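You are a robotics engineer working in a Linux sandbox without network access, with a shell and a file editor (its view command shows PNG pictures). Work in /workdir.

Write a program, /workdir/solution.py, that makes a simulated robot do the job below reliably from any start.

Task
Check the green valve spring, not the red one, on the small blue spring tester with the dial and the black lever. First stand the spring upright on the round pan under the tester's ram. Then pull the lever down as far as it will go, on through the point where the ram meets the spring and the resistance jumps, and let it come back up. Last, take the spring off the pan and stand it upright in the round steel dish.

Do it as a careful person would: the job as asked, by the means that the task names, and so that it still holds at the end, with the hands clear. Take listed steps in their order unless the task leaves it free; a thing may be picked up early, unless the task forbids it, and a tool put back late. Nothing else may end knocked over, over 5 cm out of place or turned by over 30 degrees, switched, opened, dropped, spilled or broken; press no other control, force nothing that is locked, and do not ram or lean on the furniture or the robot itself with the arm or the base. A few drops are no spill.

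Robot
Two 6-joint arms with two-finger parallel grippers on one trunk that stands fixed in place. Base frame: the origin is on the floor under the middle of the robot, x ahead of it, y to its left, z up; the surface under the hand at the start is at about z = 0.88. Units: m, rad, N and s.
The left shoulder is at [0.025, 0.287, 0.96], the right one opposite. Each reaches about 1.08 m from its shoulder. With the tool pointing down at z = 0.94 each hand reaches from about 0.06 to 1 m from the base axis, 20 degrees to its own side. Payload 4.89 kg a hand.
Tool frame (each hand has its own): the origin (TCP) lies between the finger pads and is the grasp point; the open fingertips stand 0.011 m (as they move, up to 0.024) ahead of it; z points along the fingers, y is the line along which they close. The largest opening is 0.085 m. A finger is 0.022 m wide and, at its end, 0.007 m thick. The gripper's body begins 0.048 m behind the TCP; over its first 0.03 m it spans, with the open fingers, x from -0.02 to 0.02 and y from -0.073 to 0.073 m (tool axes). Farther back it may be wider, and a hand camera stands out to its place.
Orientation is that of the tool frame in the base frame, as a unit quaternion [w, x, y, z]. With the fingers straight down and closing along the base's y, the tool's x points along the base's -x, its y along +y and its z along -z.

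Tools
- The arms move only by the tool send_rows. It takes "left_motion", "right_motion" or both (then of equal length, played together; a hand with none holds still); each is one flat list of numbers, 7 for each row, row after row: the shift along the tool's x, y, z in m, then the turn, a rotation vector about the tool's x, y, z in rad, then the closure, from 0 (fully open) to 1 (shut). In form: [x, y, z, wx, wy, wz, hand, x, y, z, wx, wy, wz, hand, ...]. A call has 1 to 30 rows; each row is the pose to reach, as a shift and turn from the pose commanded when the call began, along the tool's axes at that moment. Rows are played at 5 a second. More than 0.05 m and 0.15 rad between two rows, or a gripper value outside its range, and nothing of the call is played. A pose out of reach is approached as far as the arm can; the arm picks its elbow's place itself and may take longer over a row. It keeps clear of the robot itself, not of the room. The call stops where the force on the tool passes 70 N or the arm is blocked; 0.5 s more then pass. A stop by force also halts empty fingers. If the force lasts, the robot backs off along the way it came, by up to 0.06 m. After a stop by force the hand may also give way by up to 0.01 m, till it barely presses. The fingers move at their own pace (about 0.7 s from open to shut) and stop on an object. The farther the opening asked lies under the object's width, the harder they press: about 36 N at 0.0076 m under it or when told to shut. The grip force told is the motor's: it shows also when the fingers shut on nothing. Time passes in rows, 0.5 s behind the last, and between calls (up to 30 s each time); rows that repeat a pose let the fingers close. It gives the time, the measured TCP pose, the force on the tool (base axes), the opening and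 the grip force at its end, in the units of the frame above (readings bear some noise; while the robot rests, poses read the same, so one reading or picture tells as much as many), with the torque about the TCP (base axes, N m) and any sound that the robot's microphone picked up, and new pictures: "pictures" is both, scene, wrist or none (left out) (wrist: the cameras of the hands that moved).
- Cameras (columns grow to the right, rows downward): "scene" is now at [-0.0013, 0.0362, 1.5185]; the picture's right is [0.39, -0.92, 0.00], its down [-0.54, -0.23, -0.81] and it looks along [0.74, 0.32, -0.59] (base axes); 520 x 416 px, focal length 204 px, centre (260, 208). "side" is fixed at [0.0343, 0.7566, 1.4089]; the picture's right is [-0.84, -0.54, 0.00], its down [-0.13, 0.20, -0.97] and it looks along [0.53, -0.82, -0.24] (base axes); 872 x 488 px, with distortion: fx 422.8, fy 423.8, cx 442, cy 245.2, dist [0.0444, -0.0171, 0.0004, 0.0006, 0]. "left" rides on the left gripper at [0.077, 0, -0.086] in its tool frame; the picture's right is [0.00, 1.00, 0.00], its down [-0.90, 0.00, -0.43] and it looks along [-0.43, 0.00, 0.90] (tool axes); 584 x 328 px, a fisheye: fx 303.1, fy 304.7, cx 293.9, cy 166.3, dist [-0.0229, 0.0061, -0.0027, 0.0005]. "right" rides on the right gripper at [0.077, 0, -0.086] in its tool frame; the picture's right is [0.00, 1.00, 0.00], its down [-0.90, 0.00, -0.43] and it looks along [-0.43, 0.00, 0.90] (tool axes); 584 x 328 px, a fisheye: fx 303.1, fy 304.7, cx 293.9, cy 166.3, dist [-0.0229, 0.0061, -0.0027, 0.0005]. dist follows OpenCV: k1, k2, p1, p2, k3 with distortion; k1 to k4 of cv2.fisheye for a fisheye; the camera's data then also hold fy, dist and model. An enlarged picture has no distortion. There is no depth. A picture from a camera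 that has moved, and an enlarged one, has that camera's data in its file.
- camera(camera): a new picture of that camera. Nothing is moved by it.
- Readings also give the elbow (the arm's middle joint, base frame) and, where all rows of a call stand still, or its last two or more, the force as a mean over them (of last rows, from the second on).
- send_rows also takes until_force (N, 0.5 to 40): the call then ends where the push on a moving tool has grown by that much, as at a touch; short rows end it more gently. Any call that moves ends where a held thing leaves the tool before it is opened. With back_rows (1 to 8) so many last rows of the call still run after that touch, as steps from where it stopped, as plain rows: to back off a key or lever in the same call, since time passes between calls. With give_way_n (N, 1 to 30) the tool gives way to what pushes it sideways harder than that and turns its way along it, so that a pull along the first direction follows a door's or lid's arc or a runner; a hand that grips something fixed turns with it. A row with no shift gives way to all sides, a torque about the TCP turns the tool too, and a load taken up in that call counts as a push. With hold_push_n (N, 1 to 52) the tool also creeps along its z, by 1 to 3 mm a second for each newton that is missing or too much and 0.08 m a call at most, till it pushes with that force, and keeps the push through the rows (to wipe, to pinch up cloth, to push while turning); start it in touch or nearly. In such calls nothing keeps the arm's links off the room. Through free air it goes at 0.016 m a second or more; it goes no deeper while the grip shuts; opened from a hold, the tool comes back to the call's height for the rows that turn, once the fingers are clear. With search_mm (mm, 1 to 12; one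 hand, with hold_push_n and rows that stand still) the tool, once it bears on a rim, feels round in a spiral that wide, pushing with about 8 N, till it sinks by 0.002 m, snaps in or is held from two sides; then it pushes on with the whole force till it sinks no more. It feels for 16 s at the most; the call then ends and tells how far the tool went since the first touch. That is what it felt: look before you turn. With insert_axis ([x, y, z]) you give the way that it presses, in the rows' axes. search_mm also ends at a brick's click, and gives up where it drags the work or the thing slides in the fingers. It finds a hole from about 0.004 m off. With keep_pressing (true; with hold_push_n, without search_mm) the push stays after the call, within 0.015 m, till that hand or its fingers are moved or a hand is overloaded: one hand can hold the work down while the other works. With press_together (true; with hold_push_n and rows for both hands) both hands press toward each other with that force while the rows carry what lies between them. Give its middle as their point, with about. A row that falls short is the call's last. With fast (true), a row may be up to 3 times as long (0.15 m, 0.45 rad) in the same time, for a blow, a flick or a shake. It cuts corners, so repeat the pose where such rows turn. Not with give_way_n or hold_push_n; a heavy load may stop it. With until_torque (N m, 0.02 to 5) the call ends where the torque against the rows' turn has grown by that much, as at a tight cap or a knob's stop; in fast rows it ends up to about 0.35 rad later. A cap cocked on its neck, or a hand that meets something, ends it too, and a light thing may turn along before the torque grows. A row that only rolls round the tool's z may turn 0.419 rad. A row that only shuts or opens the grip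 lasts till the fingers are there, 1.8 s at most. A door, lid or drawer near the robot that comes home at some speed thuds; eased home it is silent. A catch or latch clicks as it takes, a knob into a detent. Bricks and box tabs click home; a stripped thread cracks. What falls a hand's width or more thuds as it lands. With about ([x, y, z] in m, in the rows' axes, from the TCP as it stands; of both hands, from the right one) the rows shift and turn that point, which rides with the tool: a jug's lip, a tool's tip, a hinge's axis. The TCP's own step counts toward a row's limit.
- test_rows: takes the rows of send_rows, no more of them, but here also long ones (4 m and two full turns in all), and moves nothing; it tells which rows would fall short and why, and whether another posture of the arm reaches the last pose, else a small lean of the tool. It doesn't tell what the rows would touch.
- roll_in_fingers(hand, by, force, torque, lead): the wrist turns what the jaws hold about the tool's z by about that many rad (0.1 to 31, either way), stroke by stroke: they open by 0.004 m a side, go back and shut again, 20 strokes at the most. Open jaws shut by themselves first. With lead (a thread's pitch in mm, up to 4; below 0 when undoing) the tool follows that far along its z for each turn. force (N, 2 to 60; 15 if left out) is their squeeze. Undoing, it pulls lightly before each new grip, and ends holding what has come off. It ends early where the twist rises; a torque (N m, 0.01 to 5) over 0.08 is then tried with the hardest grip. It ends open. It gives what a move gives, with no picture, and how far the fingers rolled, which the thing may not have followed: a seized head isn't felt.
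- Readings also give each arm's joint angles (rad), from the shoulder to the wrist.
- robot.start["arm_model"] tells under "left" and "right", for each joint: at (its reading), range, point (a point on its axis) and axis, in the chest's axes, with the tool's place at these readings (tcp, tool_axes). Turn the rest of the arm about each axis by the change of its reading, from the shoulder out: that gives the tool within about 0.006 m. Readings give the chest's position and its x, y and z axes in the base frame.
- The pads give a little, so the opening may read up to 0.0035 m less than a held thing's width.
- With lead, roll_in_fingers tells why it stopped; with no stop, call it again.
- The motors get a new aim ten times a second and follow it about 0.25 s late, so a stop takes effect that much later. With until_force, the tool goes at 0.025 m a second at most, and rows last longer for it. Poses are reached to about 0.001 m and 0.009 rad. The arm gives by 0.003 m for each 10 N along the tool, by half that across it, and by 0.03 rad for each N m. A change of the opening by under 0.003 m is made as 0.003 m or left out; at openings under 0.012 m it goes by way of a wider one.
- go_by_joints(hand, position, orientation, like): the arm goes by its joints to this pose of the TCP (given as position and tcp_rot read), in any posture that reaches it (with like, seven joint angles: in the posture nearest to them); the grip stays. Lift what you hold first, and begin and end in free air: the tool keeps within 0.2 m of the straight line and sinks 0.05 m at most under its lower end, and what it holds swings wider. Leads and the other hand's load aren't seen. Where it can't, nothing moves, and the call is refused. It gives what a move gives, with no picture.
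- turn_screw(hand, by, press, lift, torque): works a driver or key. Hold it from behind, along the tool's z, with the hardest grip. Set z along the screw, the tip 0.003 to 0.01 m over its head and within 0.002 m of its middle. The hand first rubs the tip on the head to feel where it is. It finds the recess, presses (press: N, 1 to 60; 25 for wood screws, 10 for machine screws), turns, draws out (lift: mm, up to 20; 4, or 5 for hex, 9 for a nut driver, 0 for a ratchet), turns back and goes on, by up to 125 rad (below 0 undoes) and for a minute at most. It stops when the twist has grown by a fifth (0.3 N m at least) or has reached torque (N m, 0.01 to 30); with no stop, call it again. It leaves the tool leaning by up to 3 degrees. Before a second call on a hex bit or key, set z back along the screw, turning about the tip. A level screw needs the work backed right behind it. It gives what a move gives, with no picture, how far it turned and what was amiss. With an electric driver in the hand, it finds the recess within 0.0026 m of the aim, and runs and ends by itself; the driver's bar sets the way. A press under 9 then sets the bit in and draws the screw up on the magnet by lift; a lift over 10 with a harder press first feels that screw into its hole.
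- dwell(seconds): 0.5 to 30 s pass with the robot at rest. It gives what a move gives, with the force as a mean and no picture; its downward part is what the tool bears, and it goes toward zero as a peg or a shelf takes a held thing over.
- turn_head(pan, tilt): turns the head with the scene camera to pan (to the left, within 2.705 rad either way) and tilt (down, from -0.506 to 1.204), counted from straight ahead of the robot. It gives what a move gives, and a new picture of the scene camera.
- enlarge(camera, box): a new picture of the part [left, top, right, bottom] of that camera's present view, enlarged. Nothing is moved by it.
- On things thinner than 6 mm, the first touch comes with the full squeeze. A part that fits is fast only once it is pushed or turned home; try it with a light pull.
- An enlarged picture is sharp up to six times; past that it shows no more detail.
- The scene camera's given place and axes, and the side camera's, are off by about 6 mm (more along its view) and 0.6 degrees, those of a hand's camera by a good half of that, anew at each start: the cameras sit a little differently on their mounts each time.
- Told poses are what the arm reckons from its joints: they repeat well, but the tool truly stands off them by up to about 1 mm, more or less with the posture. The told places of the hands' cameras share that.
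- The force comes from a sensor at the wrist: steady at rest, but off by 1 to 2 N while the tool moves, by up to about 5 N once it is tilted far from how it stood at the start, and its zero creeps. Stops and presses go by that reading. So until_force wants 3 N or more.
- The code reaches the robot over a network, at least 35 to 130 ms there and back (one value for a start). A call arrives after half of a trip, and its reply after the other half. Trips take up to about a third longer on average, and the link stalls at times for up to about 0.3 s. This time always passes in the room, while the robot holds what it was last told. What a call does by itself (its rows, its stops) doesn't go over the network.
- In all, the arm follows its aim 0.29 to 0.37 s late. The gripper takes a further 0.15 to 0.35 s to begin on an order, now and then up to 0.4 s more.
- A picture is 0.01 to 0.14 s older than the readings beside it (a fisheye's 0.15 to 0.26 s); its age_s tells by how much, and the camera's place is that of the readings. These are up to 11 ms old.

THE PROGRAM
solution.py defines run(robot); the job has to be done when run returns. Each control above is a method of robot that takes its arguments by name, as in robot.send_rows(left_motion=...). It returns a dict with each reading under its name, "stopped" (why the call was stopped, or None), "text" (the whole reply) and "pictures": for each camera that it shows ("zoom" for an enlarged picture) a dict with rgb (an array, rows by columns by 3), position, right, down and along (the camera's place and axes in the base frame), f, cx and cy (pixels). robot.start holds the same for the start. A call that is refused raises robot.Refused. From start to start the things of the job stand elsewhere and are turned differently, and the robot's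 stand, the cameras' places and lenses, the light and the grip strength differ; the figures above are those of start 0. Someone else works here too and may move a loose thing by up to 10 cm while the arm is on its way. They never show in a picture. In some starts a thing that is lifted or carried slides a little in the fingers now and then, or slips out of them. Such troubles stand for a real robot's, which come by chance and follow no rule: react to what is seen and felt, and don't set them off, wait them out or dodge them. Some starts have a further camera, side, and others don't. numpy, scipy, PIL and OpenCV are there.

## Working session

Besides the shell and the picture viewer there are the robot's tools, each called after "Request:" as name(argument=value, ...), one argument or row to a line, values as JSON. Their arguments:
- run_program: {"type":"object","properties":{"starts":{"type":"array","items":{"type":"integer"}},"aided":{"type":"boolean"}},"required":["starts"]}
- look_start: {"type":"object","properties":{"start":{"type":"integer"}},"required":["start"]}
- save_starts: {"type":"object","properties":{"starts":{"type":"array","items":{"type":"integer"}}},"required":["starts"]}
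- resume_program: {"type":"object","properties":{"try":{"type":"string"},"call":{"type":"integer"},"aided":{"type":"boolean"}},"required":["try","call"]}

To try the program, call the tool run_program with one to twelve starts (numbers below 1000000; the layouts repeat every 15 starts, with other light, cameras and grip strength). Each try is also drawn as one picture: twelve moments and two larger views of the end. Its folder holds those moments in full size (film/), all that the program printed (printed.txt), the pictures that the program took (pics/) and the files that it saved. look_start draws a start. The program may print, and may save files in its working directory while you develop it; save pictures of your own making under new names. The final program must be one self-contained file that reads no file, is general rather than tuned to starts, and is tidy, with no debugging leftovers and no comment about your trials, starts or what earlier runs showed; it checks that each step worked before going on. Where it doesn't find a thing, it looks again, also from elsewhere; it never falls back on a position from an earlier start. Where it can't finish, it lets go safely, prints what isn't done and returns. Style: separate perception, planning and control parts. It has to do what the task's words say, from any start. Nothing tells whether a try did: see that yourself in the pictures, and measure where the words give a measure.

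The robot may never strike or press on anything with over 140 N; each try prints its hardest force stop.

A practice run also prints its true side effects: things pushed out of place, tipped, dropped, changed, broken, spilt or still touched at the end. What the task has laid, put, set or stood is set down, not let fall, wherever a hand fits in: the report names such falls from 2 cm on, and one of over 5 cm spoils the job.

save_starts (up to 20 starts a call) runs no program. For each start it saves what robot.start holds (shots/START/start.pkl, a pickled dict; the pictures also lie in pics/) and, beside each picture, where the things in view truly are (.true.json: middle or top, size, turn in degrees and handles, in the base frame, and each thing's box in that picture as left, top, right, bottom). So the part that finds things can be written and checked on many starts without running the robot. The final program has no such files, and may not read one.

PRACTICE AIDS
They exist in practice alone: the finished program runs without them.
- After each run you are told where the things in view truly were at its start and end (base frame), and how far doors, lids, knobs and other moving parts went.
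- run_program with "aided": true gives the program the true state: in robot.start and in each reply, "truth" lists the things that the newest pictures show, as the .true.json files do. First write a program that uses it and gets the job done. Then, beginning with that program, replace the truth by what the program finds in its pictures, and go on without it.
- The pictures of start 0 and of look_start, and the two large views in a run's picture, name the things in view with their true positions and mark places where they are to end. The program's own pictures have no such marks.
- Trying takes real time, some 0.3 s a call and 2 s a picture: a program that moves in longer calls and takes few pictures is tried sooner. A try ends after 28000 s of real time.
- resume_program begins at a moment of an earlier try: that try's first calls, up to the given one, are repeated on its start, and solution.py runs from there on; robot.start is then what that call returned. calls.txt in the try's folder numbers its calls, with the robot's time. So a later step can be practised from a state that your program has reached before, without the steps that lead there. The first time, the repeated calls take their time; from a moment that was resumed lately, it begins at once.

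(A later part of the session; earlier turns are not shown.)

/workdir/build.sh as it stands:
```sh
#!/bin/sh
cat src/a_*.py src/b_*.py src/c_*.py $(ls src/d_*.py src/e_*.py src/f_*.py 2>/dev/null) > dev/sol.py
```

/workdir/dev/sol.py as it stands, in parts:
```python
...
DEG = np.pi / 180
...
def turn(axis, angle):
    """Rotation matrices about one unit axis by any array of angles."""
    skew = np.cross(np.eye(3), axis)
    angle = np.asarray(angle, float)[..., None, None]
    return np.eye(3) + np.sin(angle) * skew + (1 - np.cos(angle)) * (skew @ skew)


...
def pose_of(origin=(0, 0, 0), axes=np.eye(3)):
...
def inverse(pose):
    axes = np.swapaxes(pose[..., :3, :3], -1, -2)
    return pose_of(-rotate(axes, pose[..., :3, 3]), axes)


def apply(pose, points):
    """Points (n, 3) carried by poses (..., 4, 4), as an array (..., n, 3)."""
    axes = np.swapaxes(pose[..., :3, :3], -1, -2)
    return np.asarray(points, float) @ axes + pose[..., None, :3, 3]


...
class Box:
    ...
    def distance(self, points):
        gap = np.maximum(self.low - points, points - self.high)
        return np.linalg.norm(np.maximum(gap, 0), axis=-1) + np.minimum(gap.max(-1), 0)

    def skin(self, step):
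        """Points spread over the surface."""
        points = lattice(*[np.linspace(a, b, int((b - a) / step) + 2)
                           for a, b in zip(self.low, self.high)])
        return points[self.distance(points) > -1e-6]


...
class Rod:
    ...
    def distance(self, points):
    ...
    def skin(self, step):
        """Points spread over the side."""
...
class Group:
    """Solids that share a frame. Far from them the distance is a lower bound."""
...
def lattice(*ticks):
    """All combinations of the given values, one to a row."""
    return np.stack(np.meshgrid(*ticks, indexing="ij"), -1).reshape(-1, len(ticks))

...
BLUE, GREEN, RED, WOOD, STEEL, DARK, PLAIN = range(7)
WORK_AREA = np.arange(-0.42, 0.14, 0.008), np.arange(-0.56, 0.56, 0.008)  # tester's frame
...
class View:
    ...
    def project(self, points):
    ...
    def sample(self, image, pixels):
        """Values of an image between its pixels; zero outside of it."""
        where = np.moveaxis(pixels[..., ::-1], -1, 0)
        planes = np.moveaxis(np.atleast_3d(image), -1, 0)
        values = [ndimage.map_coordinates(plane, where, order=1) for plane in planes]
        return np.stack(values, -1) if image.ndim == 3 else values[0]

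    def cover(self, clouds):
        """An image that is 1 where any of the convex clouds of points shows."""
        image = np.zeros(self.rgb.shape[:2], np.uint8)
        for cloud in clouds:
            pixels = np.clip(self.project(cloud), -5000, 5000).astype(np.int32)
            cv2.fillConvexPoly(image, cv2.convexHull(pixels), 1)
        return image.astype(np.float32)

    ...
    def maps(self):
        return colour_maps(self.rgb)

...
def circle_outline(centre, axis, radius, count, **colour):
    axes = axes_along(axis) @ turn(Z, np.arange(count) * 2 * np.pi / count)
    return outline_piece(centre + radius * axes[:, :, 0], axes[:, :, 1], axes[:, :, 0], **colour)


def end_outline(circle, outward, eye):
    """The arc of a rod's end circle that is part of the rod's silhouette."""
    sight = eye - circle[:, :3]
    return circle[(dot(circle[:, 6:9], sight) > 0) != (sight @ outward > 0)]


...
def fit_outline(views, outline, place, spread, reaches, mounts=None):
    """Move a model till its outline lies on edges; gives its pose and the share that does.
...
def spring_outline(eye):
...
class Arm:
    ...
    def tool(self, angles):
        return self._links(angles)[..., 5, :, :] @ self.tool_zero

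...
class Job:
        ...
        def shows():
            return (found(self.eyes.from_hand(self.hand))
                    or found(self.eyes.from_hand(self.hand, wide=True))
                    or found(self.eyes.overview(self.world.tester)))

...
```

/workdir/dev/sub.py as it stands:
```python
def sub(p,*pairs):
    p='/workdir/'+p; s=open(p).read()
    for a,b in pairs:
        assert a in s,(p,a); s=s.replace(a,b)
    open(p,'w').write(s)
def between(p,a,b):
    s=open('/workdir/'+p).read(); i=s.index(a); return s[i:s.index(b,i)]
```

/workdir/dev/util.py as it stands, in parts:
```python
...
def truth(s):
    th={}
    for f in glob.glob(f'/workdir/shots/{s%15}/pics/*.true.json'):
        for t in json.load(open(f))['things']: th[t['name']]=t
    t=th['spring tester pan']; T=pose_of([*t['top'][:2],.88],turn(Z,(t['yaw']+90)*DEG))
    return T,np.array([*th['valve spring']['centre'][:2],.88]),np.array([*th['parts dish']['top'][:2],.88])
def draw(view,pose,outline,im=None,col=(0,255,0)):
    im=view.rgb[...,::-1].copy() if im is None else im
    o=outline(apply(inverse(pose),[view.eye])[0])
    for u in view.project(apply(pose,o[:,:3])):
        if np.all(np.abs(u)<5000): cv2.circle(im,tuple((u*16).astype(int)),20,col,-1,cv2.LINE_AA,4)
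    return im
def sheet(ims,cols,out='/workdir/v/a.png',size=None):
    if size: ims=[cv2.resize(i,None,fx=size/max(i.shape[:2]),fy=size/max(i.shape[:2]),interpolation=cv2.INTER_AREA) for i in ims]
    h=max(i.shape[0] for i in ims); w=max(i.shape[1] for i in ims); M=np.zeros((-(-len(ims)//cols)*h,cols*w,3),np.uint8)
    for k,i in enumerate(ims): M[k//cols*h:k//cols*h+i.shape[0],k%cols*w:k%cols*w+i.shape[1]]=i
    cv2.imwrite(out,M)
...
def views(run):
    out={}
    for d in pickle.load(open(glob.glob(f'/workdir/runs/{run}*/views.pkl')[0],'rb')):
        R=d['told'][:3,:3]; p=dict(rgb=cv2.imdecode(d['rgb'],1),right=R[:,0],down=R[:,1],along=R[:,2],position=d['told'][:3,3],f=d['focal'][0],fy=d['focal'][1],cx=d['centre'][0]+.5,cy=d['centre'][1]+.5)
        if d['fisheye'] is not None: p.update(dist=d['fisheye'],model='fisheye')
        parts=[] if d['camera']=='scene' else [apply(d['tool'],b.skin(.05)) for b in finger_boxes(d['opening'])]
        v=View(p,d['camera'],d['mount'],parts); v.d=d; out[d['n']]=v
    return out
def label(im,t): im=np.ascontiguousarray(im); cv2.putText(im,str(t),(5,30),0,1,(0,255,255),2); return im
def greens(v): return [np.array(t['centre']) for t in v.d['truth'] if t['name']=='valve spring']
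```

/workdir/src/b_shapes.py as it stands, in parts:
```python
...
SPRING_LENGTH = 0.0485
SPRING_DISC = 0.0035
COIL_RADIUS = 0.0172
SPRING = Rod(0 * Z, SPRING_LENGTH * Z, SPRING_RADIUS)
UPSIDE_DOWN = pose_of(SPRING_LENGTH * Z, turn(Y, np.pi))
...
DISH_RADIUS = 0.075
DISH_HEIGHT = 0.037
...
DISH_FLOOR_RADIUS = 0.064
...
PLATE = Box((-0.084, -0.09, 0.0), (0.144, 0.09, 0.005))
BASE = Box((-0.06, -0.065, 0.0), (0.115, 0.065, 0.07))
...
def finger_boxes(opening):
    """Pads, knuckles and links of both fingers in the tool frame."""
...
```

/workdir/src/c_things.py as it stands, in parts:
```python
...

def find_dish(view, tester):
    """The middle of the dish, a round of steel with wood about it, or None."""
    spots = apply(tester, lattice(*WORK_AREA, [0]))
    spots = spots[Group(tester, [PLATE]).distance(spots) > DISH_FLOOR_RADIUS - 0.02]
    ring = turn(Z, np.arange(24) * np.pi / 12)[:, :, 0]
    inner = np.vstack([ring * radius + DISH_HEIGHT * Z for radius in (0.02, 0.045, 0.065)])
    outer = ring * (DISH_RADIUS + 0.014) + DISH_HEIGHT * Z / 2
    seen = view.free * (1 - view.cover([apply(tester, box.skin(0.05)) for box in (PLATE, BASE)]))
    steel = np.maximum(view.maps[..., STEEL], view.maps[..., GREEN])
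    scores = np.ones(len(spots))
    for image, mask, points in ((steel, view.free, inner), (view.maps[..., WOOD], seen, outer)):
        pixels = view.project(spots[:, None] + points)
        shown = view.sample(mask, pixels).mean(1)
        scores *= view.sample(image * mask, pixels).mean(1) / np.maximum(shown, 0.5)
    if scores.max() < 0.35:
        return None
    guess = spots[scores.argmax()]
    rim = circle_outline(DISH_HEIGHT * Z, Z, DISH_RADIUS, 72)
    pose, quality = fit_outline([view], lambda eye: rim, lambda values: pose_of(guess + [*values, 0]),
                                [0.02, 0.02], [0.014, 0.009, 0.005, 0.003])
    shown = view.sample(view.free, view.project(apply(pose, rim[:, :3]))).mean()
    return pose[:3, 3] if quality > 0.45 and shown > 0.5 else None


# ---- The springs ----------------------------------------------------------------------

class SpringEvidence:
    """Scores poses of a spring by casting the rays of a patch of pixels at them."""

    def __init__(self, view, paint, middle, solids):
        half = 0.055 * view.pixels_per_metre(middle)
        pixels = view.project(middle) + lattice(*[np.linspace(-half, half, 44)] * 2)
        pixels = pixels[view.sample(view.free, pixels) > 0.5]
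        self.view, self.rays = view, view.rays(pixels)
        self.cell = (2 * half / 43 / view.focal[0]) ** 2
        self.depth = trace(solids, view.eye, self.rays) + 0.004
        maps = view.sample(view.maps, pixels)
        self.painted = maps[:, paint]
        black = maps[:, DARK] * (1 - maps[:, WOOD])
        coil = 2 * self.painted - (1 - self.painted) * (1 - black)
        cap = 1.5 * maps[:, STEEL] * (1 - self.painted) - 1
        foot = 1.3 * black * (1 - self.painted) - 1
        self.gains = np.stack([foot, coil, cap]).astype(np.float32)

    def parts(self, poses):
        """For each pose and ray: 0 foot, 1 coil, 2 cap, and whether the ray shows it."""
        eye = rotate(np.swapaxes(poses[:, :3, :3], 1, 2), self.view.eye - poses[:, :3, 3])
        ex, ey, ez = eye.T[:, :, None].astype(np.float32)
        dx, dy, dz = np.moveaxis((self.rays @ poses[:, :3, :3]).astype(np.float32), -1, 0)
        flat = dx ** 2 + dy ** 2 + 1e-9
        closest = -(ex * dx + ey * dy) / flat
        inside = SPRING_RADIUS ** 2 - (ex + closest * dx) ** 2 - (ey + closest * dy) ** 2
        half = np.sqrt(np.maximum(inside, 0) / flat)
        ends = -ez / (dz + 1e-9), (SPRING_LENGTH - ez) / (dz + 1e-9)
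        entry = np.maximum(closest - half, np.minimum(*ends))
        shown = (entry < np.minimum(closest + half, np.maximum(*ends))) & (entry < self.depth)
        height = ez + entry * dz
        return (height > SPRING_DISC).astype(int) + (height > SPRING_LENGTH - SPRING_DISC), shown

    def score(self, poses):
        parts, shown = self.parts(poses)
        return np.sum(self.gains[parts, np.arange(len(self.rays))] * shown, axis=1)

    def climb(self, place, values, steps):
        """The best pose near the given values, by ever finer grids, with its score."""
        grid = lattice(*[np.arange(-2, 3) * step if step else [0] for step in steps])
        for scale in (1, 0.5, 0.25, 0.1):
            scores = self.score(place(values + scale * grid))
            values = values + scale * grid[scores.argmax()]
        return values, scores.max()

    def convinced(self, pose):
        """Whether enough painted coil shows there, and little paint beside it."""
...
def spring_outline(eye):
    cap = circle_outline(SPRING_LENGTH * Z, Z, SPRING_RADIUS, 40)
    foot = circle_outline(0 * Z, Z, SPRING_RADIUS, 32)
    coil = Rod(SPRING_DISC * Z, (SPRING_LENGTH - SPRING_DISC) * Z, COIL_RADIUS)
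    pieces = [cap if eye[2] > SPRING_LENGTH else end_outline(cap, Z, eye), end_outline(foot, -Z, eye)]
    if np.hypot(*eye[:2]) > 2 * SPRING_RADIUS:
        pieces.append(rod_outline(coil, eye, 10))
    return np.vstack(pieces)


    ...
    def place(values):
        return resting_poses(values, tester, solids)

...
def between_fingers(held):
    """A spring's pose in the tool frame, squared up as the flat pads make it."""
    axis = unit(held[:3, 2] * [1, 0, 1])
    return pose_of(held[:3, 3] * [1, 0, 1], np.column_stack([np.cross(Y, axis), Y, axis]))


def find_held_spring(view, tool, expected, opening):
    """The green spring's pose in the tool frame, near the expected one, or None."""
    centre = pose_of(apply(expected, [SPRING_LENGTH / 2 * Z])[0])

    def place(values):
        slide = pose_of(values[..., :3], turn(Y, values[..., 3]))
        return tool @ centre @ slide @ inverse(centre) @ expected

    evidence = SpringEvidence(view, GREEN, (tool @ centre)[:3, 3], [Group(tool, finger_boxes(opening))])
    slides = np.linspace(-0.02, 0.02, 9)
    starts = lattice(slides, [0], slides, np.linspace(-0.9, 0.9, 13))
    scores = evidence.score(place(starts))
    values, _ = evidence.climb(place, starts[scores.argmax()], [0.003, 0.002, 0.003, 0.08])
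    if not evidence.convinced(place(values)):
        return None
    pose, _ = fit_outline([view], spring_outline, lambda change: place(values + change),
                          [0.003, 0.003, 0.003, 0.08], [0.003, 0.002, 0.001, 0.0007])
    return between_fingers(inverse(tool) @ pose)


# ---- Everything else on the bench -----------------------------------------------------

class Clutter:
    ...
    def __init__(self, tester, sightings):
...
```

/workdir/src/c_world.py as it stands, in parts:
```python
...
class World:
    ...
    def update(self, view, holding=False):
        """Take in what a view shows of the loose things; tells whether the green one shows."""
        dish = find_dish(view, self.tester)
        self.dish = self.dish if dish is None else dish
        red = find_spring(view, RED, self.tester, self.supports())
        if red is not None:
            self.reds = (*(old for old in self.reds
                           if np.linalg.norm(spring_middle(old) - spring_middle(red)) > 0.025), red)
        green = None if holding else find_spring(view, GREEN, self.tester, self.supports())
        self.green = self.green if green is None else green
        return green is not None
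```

View /workdir/v/a.png

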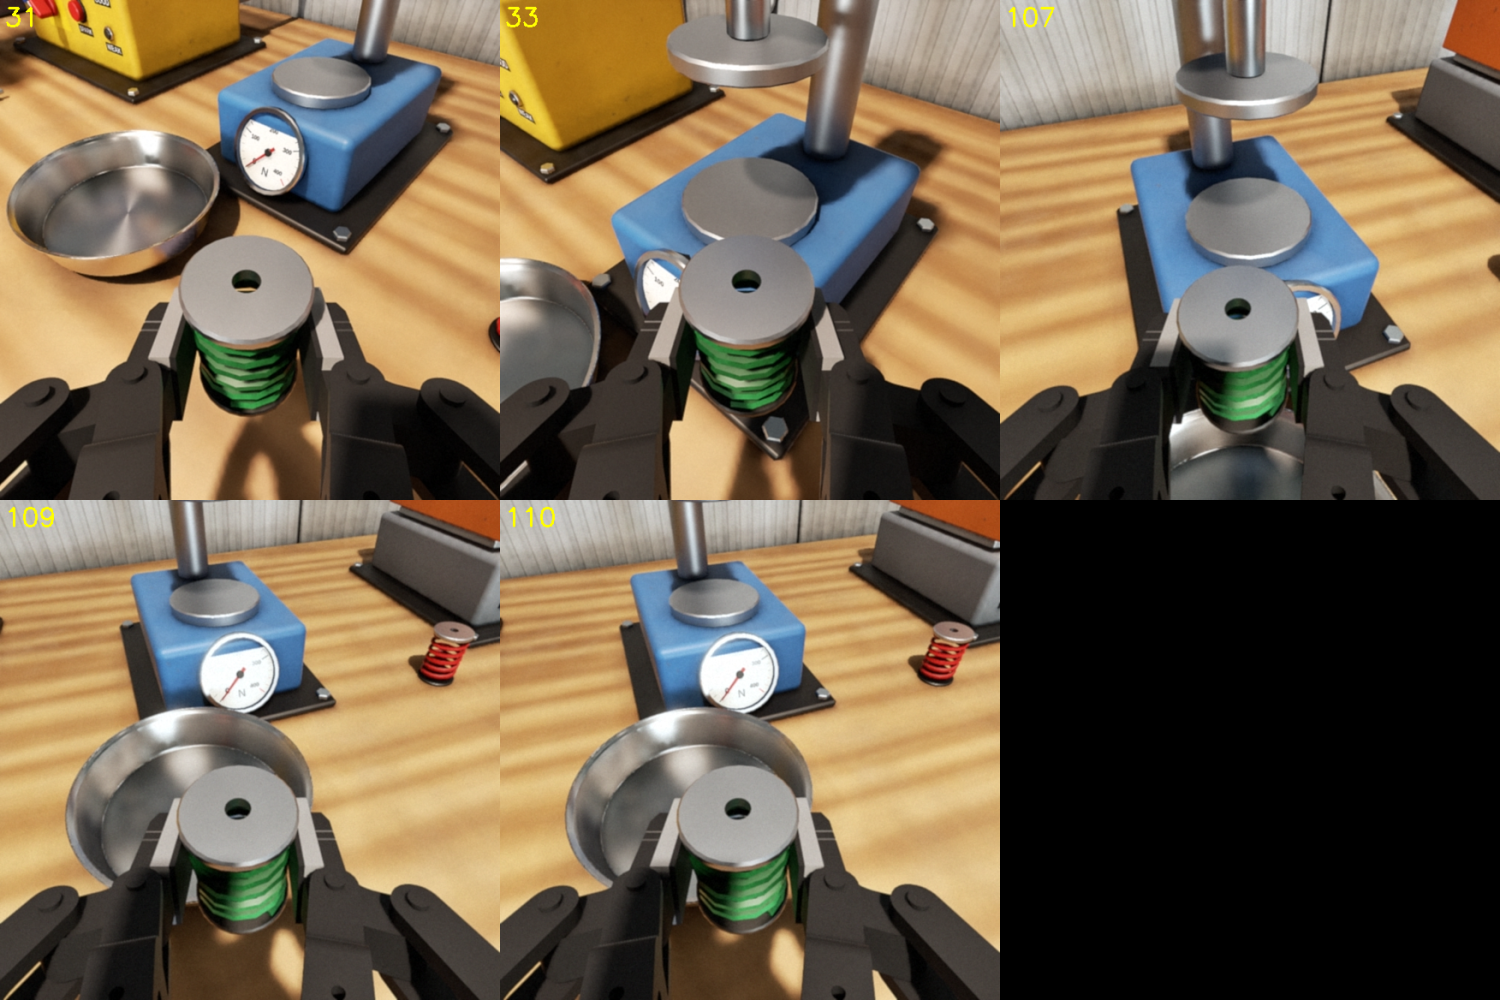

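```bash
cd /workdir/dev && cat > w2.py <<'E'
from util import *
def scores(view,tester):
    spots = apply(tester, lattice(*WORK_AREA, [0]))
    spots = spots[Group(tester, [PLATE]).distance(spots) > DISH_FLOOR_RADIUS - 0.02]
    ring = turn(Z, np.arange(24) * np.pi / 12)[:, :, 0]
    inner = np.vstack([ring * radius + DISH_HEIGHT * Z for radius in (0.02, 0.045, 0.065)])
    outer = ring * (DISH_RADIUS + 0.014) + DISH_HEIGHT * Z / 2
    seen = view.free * (1 - view.cover([apply(tester, box.skin(0.05)) for box in (PLATE, BASE)]))
    steel = np.maximum(view.maps[..., STEEL], view.maps[..., GREEN])
    sc=[];sh=[]
    for image, mask, points in ((steel, view.free, inner), (view.maps[..., WOOD], seen, outer)):
        pixels = view.project(spots[:, None] + points)
        shown = view.sample(mask, pixels).mean(1); sh.append(shown)
        sc.append(view.sample(image * mask, pixels).mean(1) / np.maximum(shown, 0.5))
    i=(sc[0]*sc[1]).argmax(); guess=spots[i]
    rim = circle_outline(DISH_HEIGHT * Z, Z, DISH_RADIUS, 72)
    pose, quality = fit_outline([view], lambda eye: rim, lambda values: pose_of(guess + [*values, 0]),[0.02, 0.02], [0.014, 0.009, 0.005, 0.003])
    return pose[:3,3],np.array([sc[0][i],sc[1][i],sh[0][i],sh[1][i],quality])
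ims=[]
for r,s in(('009',1),('010',2)):
    T,g,di=truth(s)
    for n,v in views(r).items():
        if n>110: continue
        p,q=scores(v,T); e=(p-di)[:2]*1e3
        if q[0]*q[1]>.2:
            print(r,n,v.camera,e.round(0),q.round(2))
            if np.linalg.norm(e)>5 and q[0]*q[1]>.33: ims.append(label(draw(v,pose_of(p),lambda e:circle_outline(DISH_HEIGHT*Z,Z,DISH_RADIUS,72)),n))
sheet(ims,3,size=480)
E
python3 w2.py; python3 - <<'E'
import sys; sys.path.insert(0,'/workdir/dev')
from util import *
for s in range(15):
    T,g,di=truth(s); print(s,T[:2,3].round(3),'G',apply(inverse(T),[g])[0][:2].round(3),'D',apply(inverse(T),[di])[0][:2].round(3))
E
```

```text
009 2 scene [ 0. 12.] [0.96 1.   0.96 0.67 0.9 ]
009 3 scene [ 1. 12.] [0.98 0.92 1.   1.   0.97]
009 8 right [ 308. -464.] [0.69 0.5  0.75 0.67 0.43]
009 9 right [ 162. -624.] [0.63 0.51 1.   0.92 0.57]
009 11 right [ 274. -482.] [0.65 0.92 0.5  0.5  0.53]
009 12 right [21.  1.] [0.57 1.   0.4  0.67 0.25]
009 14 right [-7. -6.] [1.   1.   0.88 0.62 0.7 ]
009 15 right [-5. -6.] [1.   0.98 0.89 0.83 0.93]
009 17 right [ 1. -9.] [0.89 0.99 1.   0.75 0.78]
009 18 right [ 1. -8.] [0.9  0.99 1.   0.88 0.85]
009 21 right [ 148. -485.] [0.89 0.62 0.5  0.54 0.3 ]
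009 23 right [ 189. -483.] [0.87 0.62 0.51 0.54 0.29]
009 26 right [ 266. -469.] [0.82 0.69 0.82 0.67 0.32]
009 31 right [ 147. -485.] [0.88 0.62 0.5  0.54 0.37]
009 33 right [188.  57.] [0.28 0.81 0.51 0.54 0.11]
009 35 right [1. 4.] [0.92 0.92 0.57 0.54 0.89]
009 42 right [1. 5.] [0.93 0.92 0.56 0.54 0.89]
009 44 right [2. 9.] [0.87 1.   0.54 0.54 0.58]
009 46 right [16.  9.] [0.81 0.99 0.49 0.5  0.19]
009 49 right [  24. -196.] [0.32 1.   0.97 0.54 0.11]
009 54 right [11. 16.] [0.87 1.   0.54 0.54 0.21]
009 56 right [16. 27.] [0.9  0.99 0.61 0.58 0.26]
009 63 right [15. 25.] [0.89 1.   0.6  0.58 0.25]
009 65 right [15. 24.] [0.89 0.85 0.68 0.58 0.32]
009 67 right [10. 19.] [0.87 0.87 0.49 0.5  0.22]
009 70 right [ 55. -10.] [0.5  0.96 0.51 0.54 0.31]
009 75 right [-129. -229.] [0.77 1.   0.52 0.5  0.16]
009 77 right [175.  41.] [0.27 0.86 0.5  0.54 0.09]
010 2 scene [-16.  -0.] [0.93 0.92 0.93 0.5  0.92]
010 3 scene [-14.  -1.] [0.99 0.95 1.   0.83 0.72]
010 8 right [ 285. -343.] [0.77 0.52 0.78 0.6  0.43]
010 9 right [ 32. 310.] [0.57 0.86 0.56 0.46 0.67]
010 11 right [ 292. -382.] [0.74 0.92 0.5  0.5  0.55]
010 12 right [13. -2.] [0.94 0.67 0.76 0.33 0.21]
010 14 right [5. 1.] [1.   1.   1.   0.79 0.76]
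010 15 right [6. 2.] [1.   1.   1.   0.79 0.8 ]
010 17 right [2. 8.] [0.9  0.97 0.82 0.75 0.61]
010 18 right [2. 6.] [0.91 0.96 0.81 0.75 0.8 ]
010 21 right [1. 6.] [0.86 0.91 1.   0.79 0.61]
010 23 right [2. 5.] [0.86 0.8  0.97 0.67 0.47]
010 26 right [35.  9.] [0.86 0.67 0.92 0.5  0.3 ]
010 31 right [1. 5.] [0.86 0.81 1.   0.79 0.53]
010 33 right [29. 35.] [0.53 0.5  0.4  0.25 0.16]
010 38 right [299.  69.] [0.67 0.56 1.   0.62 0.53]
010 78 right [ 279. -387.] [0.95 0.52 0.78 0.53 0.38]
010 85 left [ 294. -369.] [0.84 0.6  0.9  0.83 0.37]
010 86 left [ -44. -592.] [0.63 0.84 0.99 0.83 0.57]
010 88 left [5. 6.] [1.   1.   0.99 0.57 0.56]
010 89 left [4. 5.] [1.   1.   0.99 0.5  0.9 ]
010 91 left [-1.  6.] [1.   1.   1.   0.83 0.96]
010 92 left [0. 5.] [1.   1.   1.   0.79 0.96]
010 94 left [-0.  5.] [1.   1.   0.96 0.5  0.96]
010 95 left [1. 5.] [1.   0.83 0.95 0.42 0.98]
010 98 left [ 297. -363.] [0.82 0.71 0.93 0.71 0.35]
010 100 left [ 284. -365.] [0.89 0.77 0.61 0.54 0.48]
010 107 left [ 298. -363.] [0.85 0.7  0.93 0.71 0.39]
010 109 left [ 6. -2.] [0.97 0.83 0.9  0.55 0.66]
010 110 left [ 5. -1.] [0.95 0.83 0.9  0.54 0.59]
0 [0.705 0.1  ] G [-0.125 -0.15 ] D [-0.157  0.086]
1 [ 0.755 -0.05 ] G [-0.131 -0.094] D [-0.168  0.171]
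2 [ 0.755 -0.05 ] G [-0.181 -0.079] D [-0.165  0.064]
3 [ 0.755 -0.1  ] G [-0.016 -0.122] D [-0.21   0.129]
4 [ 0.755 -0.1  ] G [-0.221 -0.111] D [-0.168  0.013]
5 [0.705 0.1  ] G [-0.203 -0.195] D [-0.099  0.181]
6 [ 0.569 -0.569] G [-0.086 -0.177] D [-0.216  0.134]
7 [ 0.755 -0.1  ] G [-0.118 -0.074] D [-0.191  0.123]
8 [ 0.755 -0.05 ] G [-0.286  0.114] D [-0.11   0.206]
9 [ 0.755 -0.15 ] G [-0.211 -0.184] D [-0.236  0.221]
10 [ 0.755 -0.05 ] G [-0.192  0.007] D [-0.127  0.197]
11 [ 0.755 -0.05 ] G [-0.126  0.107] D [-0.176  0.226]
12 [ 0.755 -0.05 ] G [-0.087 -0.273] D [-0.204  0.135]
13 [ 0.755 -0.05 ] G [-0.22  -0.206] D [-0.198  0.221]
14 [ 0.755 -0.05 ] G [-0.058 -0.13 ] D [-0.237  0.197]
```

View /workdir/v/a.png

```text
read_image /workdir/v/a.png failed: ret.returncode=1, ret.stderr=b'convert: the picture is 1440x8160 pixels; each side may be at most 4096\n'
```

```bash
cd /workdir/dev && python3 - <<'E'
from sub import *
sub('src/b_shapes.py',("SPRING_DISC = 0.0035\n","SPRING_DISC = 0.0035\nCAP_HOLE_RADIUS = 0.004\n"))
sub('src/c_things.py',
(between('src/c_things.py','def find_dish','# ---- The springs'),'''def find_dish(view, tester, known=None):
    """The middle of the dish, a round of steel with wood about it, or None."""
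    spots = apply(tester, lattice(*WORK_AREA, [0]))
    spots = spots[Group(tester, [PLATE]).distance(spots) > DISH_FLOOR_RADIUS - 0.02]
    if known is not None:
        spots = spots[np.linalg.norm(spots - known, axis=1) < 0.14]
    ring = turn(Z, np.arange(24) * np.pi / 12)[:, :, 0]
    inner = np.vstack([ring * radius + DISH_HEIGHT * Z for radius in (0.02, 0.045, 0.065)])
    outer = ring * (DISH_RADIUS + 0.014) + DISH_HEIGHT * Z / 2
    seen = view.free * (1 - view.cover([apply(tester, box.skin(0.05)) for box in (PLATE, BASE)]))
    steel = np.maximum(view.maps[..., STEEL], view.maps[..., GREEN])
    scores = np.ones(len(spots))
    for image, mask, points in ((steel, view.free, inner), (view.maps[..., WOOD], seen, outer)):
        pixels = view.project(spots[:, None] + points)
        shown = view.sample(mask, pixels).mean(1)
        scores *= view.sample(image * mask, pixels).mean(1) / np.maximum(shown, 0.5)
    if scores.max() < 0.55:
        return None
    guess = spots[scores.argmax()]
    rim = circle_outline(DISH_HEIGHT * Z, Z, DISH_RADIUS, 72)
    pose, quality = fit_outline([view], lambda eye: rim, lambda values: pose_of(guess + [*values, 0]),
                                [0.02, 0.02], [0.014, 0.009, 0.005, 0.003])
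    shown = view.sample(view.free, view.project(apply(pose, rim[:, :3]))).mean()
    return pose[:3, 3] if scores.max() * quality * shown > (0.45 if known is None else 0.27) else None


'''),
('''    def __init__(self, view, paint, middle, solids):
''','''    def __init__(self, view, paint, middle, solids, cap_gain=0.5):
'''),
("cap = 1.5 * maps[:, STEEL]","cap = (1 + cap_gain) * maps[:, STEEL]"),
('''        foot = 1.3 * black * (1 - self.painted) - 1
        self.gains = np.stack([foot, coil, cap])''','''        foot = 1.3 * black * (1 - self.painted) - 1
        hole = 3 * np.maximum(maps[:, DARK], self.painted) - 0.5
        self.gains = np.stack([foot, coil, cap, hole])'''),
('''0 foot, 1 coil, 2 cap, and whether the ray shows it.''','''0 foot, 1 coil, 2 cap, 3 its hole, and whether that shows.'''),
('''        return (height > SPRING_DISC).astype(int) + (height > SPRING_LENGTH - SPRING_DISC), shown
''','''        on_cap = height > SPRING_LENGTH - SPRING_DISC
        in_hole = on_cap & (np.hypot(ex + entry * dx, ey + entry * dy) < CAP_HOLE_RADIUS)
        return (height > SPRING_DISC).astype(int) + on_cap + in_hole, shown
'''),
('''    pieces = [cap if eye[2] > SPRING_LENGTH else end_outline(cap, Z, eye), end_outline(foot, -Z, eye)]
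''','''    hole = circle_outline(SPRING_LENGTH * Z, Z, CAP_HOLE_RADIUS, 12)
    pieces = [cap, hole] if eye[2] > SPRING_LENGTH + 0.02 else [end_outline(cap, Z, eye)]
    pieces.append(end_outline(foot, -Z, eye))
'''),
(between('src/c_things.py','    evidence = SpringEvidence(view, GREEN','# ---- Everything else'),'''    fingers = [Group(tool, finger_boxes(opening))]
    evidence = SpringEvidence(view, GREEN, (tool @ centre)[:3, 3], fingers, cap_gain=0.1)
    slides = np.linspace(-0.021, 0.021, 15)
    starts = lattice(slides, [0], slides, np.linspace(-0.9, 0.9, 13))
    scores = evidence.score(place(starts))
    guesses = [np.zeros(4)]
    for _ in range(3):
        guesses.append(evidence.climb(place, starts[scores.argmax()], [0.002, 0.002, 0.002, 0.06])[0])
        scores[np.abs(starts - starts[scores.argmax()]) @ [1, 0, 1, 0.03] < 0.012] = -np.inf
    fits = [fit_outline([view], spring_outline, lambda change: place(guess + change),
                        [0.003, 0.003, 0.003, 0.08], [0.003, 0.002, 0.001, 0.0007]) for guess in guesses]
    fits = [(pose, quality) for pose, quality in fits if quality > 0.4 and evidence.convinced(pose)]
    if not fits:
        return None
    pose, _ = max(fits, key=lambda fit: fit[1] * evidence.score(fit[0][None])[0])
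    return between_fingers(inverse(tool) @ pose)


'''))
sub('src/c_world.py',("find_dish(view, self.tester)","find_dish(view, self.tester, self.dish)"))
E
cd /workdir && ./build.sh && cd dev && cat > w3.py <<'E'
from util import *
import sys
rng=np.random.default_rng(0); ims=[]
for r in sys.argv[1:]:
    V=views(r); last=None
    for n,v in V.items():
        if v.d['held'] is None or v.camera=='scene' or not greens(v): continue
        if last is not None and np.allclose(last,v.d['tool'],atol=1e-3): continue
        last=tool=v.d['tool']; c=apply(inverse(tool),greens(v)); c=c[np.linalg.norm(c,axis=1).argmin()]
        p=np.arcsin(-tool[2,2]); ax=turn(Y,p)@np.column_stack([-Z,Y,X])
        true=pose_of(c-.017*ax[:,2],ax); out=[]
        for k in range(5):
            e=true if k==0 else pose_of([rng.uniform(-.014,.014),0,rng.uniform(-.014,.014)],turn(Y,rng.uniform(-.5,.5)))@true
            t=time.time(); h=find_held_spring(v,tool,between_fingers(e),v.d['opening']); t=time.time()-t
            out.append('None' if h is None else '(%.1f %.1f %.0f)'%(*((apply(h,[.017*Z])[0]-c)*1e3)[::2],(np.arctan2(-h[2,2],h[0,2])-p)/DEG))
            if k==0 and h is not None: ims.append(label(draw(v,tool@h,spring_outline),n))
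        print(r,n,*out,'%.1fs'%t)
sheet(ims[:12],4,size=400)
E
python3 w3.py 009 010
```

```text
009 31 (-0.4 0.2 1) (-0.3 0.1 1) (-0.4 0.2 1) (-1.3 1.2 -0) (-1.5 1.4 -0) 0.6s
009 33 (-2.6 4.1 1) (-2.4 3.9 1) (-1.5 2.9 2) (-1.2 2.5 2) (-0.5 -0.5 -0) 0.9s
009 35 (-2.8 5.3 -2) (-0.8 2.9 -1) (-0.8 2.9 -1) (-1.5 3.8 -1) (-2.1 4.4 -2) 0.8s
009 54 (-0.2 -2.0 -0) (-2.0 3.2 2) (-1.1 2.2 3) (-1.2 2.4 3) (-0.9 2.0 3) 0.6s
009 56 (-2.4 3.2 -1) (-2.4 3.2 -1) (-2.5 3.4 -1) (-1.7 2.4 -1) (-2.8 3.9 -1) 0.5s
009 75 (-0.4 -1.8 -0) (-2.7 4.1 2) (-2.5 3.9 2) (-2.1 3.2 2) (-2.6 4.0 2) 0.6s
009 77 (-1.5 0.7 -3) (-0.2 -0.8 -1) (-0.7 2.1 1) (-0.3 -0.7 -1) (-1.4 0.6 -2) 0.6s
010 31 (1.2 -1.2 0) (1.1 -0.9 1) (0.2 0.4 -1) (0.6 -1.1 -2) (1.0 0.1 2) 0.6s
010 33 (1.7 -1.9 1) (1.8 -2.1 1) (1.8 -1.7 1) (1.5 -0.7 2) (1.7 -0.9 2) 0.6s
010 107 (1.2 -1.2 0) (1.2 -1.2 1) (1.1 -1.1 1) (1.2 -1.2 0) (1.2 -1.2 0) 0.4s
010 109 (1.2 3.1 3) (1.3 2.9 3) (1.5 2.7 3) (2.4 -1.1 0) (1.2 2.9 3) 0.5s
```

```bash
cd /workdir/dev && cat > w4.py <<'E'
from util import *
ims=[]
for r,n in(('009',35),('009',56),('010',33),('010',109)):
    v=views(r)[n]; tool=v.d['tool']; c=apply(inverse(tool),greens(v)); c=c[np.linalg.norm(c,axis=1).argmin()]
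    p=np.arcsin(-tool[2,2]); ax=turn(Y,p)@np.column_stack([-Z,Y,X]); true=pose_of(c-.017*ax[:,2],ax)
    h=find_held_spring(v,tool,between_fingers(true),v.d['opening'])
    im=cv2.resize(v.rgb[...,::-1],None,fx=3,fy=3,interpolation=cv2.INTER_CUBIC)
    for P,col in((true,(0,0,255)),(h,(255,255,0))):
        o=spring_outline(apply(inverse(tool@P),[v.eye])[0])
        for u in v.project(apply(tool@P,o[:,:3])): cv2.circle(im,tuple(((u+.5)*3).astype(int)),2,col,-1)
    u=(v.project(apply(tool@true,[.035*Z])[0])*3).astype(int); print(v.size,v.d['mount'])
    ims.append(im[max(u[1]-380,0):u[1]+380,u[0]-330:u[0]+330])
sheet(ims,2)
E
python3 w4.py
```

```text
[584 584] [-0.0041 -0.0013 -0.0069  0.0037 -0.0045  0.0057]
[584 584] [-0.0041 -0.0013 -0.0069  0.0037 -0.0045  0.0057]
[584 584] [0.0012 0.0045 0.0037 0.0019 0.0009 0.0002]
[584 584] [ 0.0039  0.     -0.004   0.0044  0.0062  0.0031]
```

View /workdir/v/a.png

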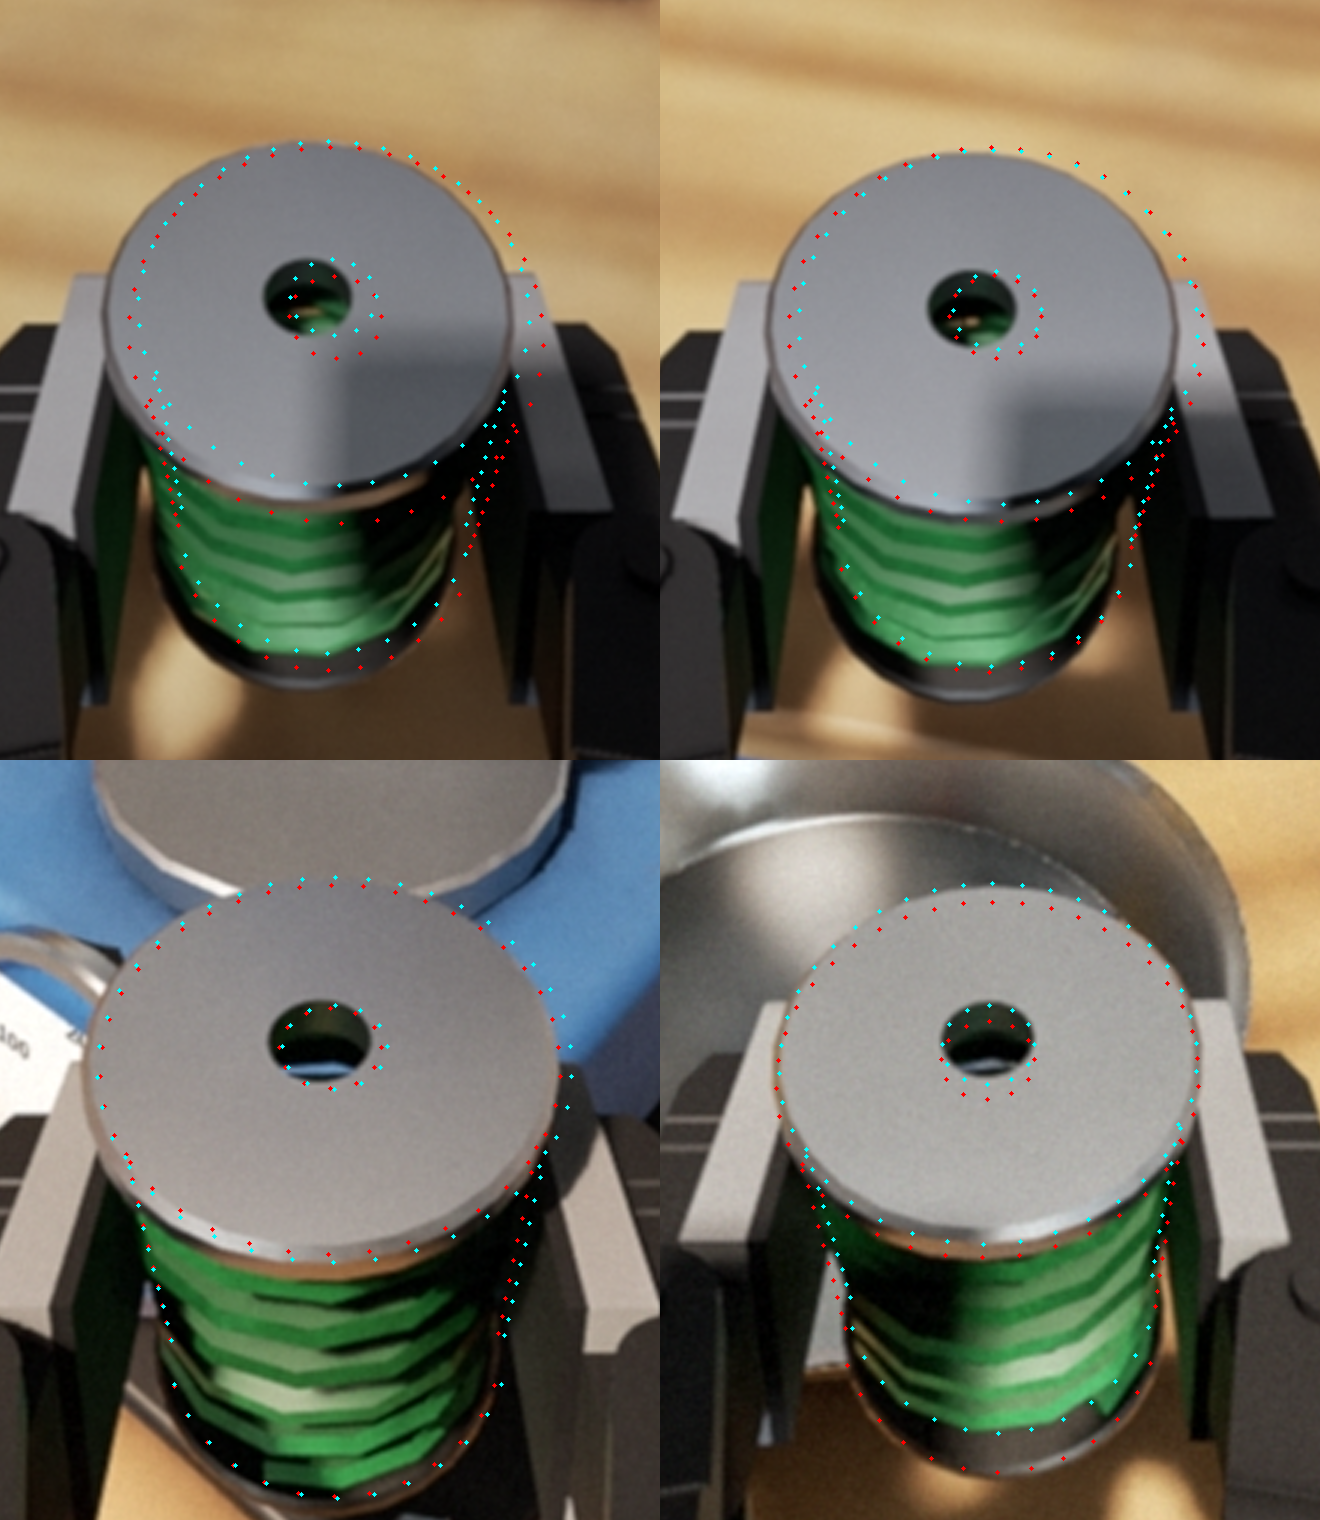

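```bash
cd /workdir/dev && cat > w5.py <<'E'
from util import *
ims=[]
for r,n in(('009',14),('010',14),('010',91),('010',85)):
    v=views(r)[n]; tool=v.d['tool']; h=v.d['opening']/2; print(h)
    im=cv2.resize(v.rgb[...,::-1],None,fx=2,fy=2,interpolation=cv2.INTER_CUBIC)
    for s in(-1,1):
      for x,y,z in product((.011,-.011),(h,h+.007),(.011,-.0265)):
        u=v.project(apply(tool,[(x,s*y,z)]))[0]; cv2.circle(im,tuple(((u+.5)*2).astype(int)),3,(0,0,255),-1)
    ims.append(im[690:])
sheet(ims[:3],1)
E
python3 w5.py
```

```text
0.04265
0.04255
0.04255
0.04255
```

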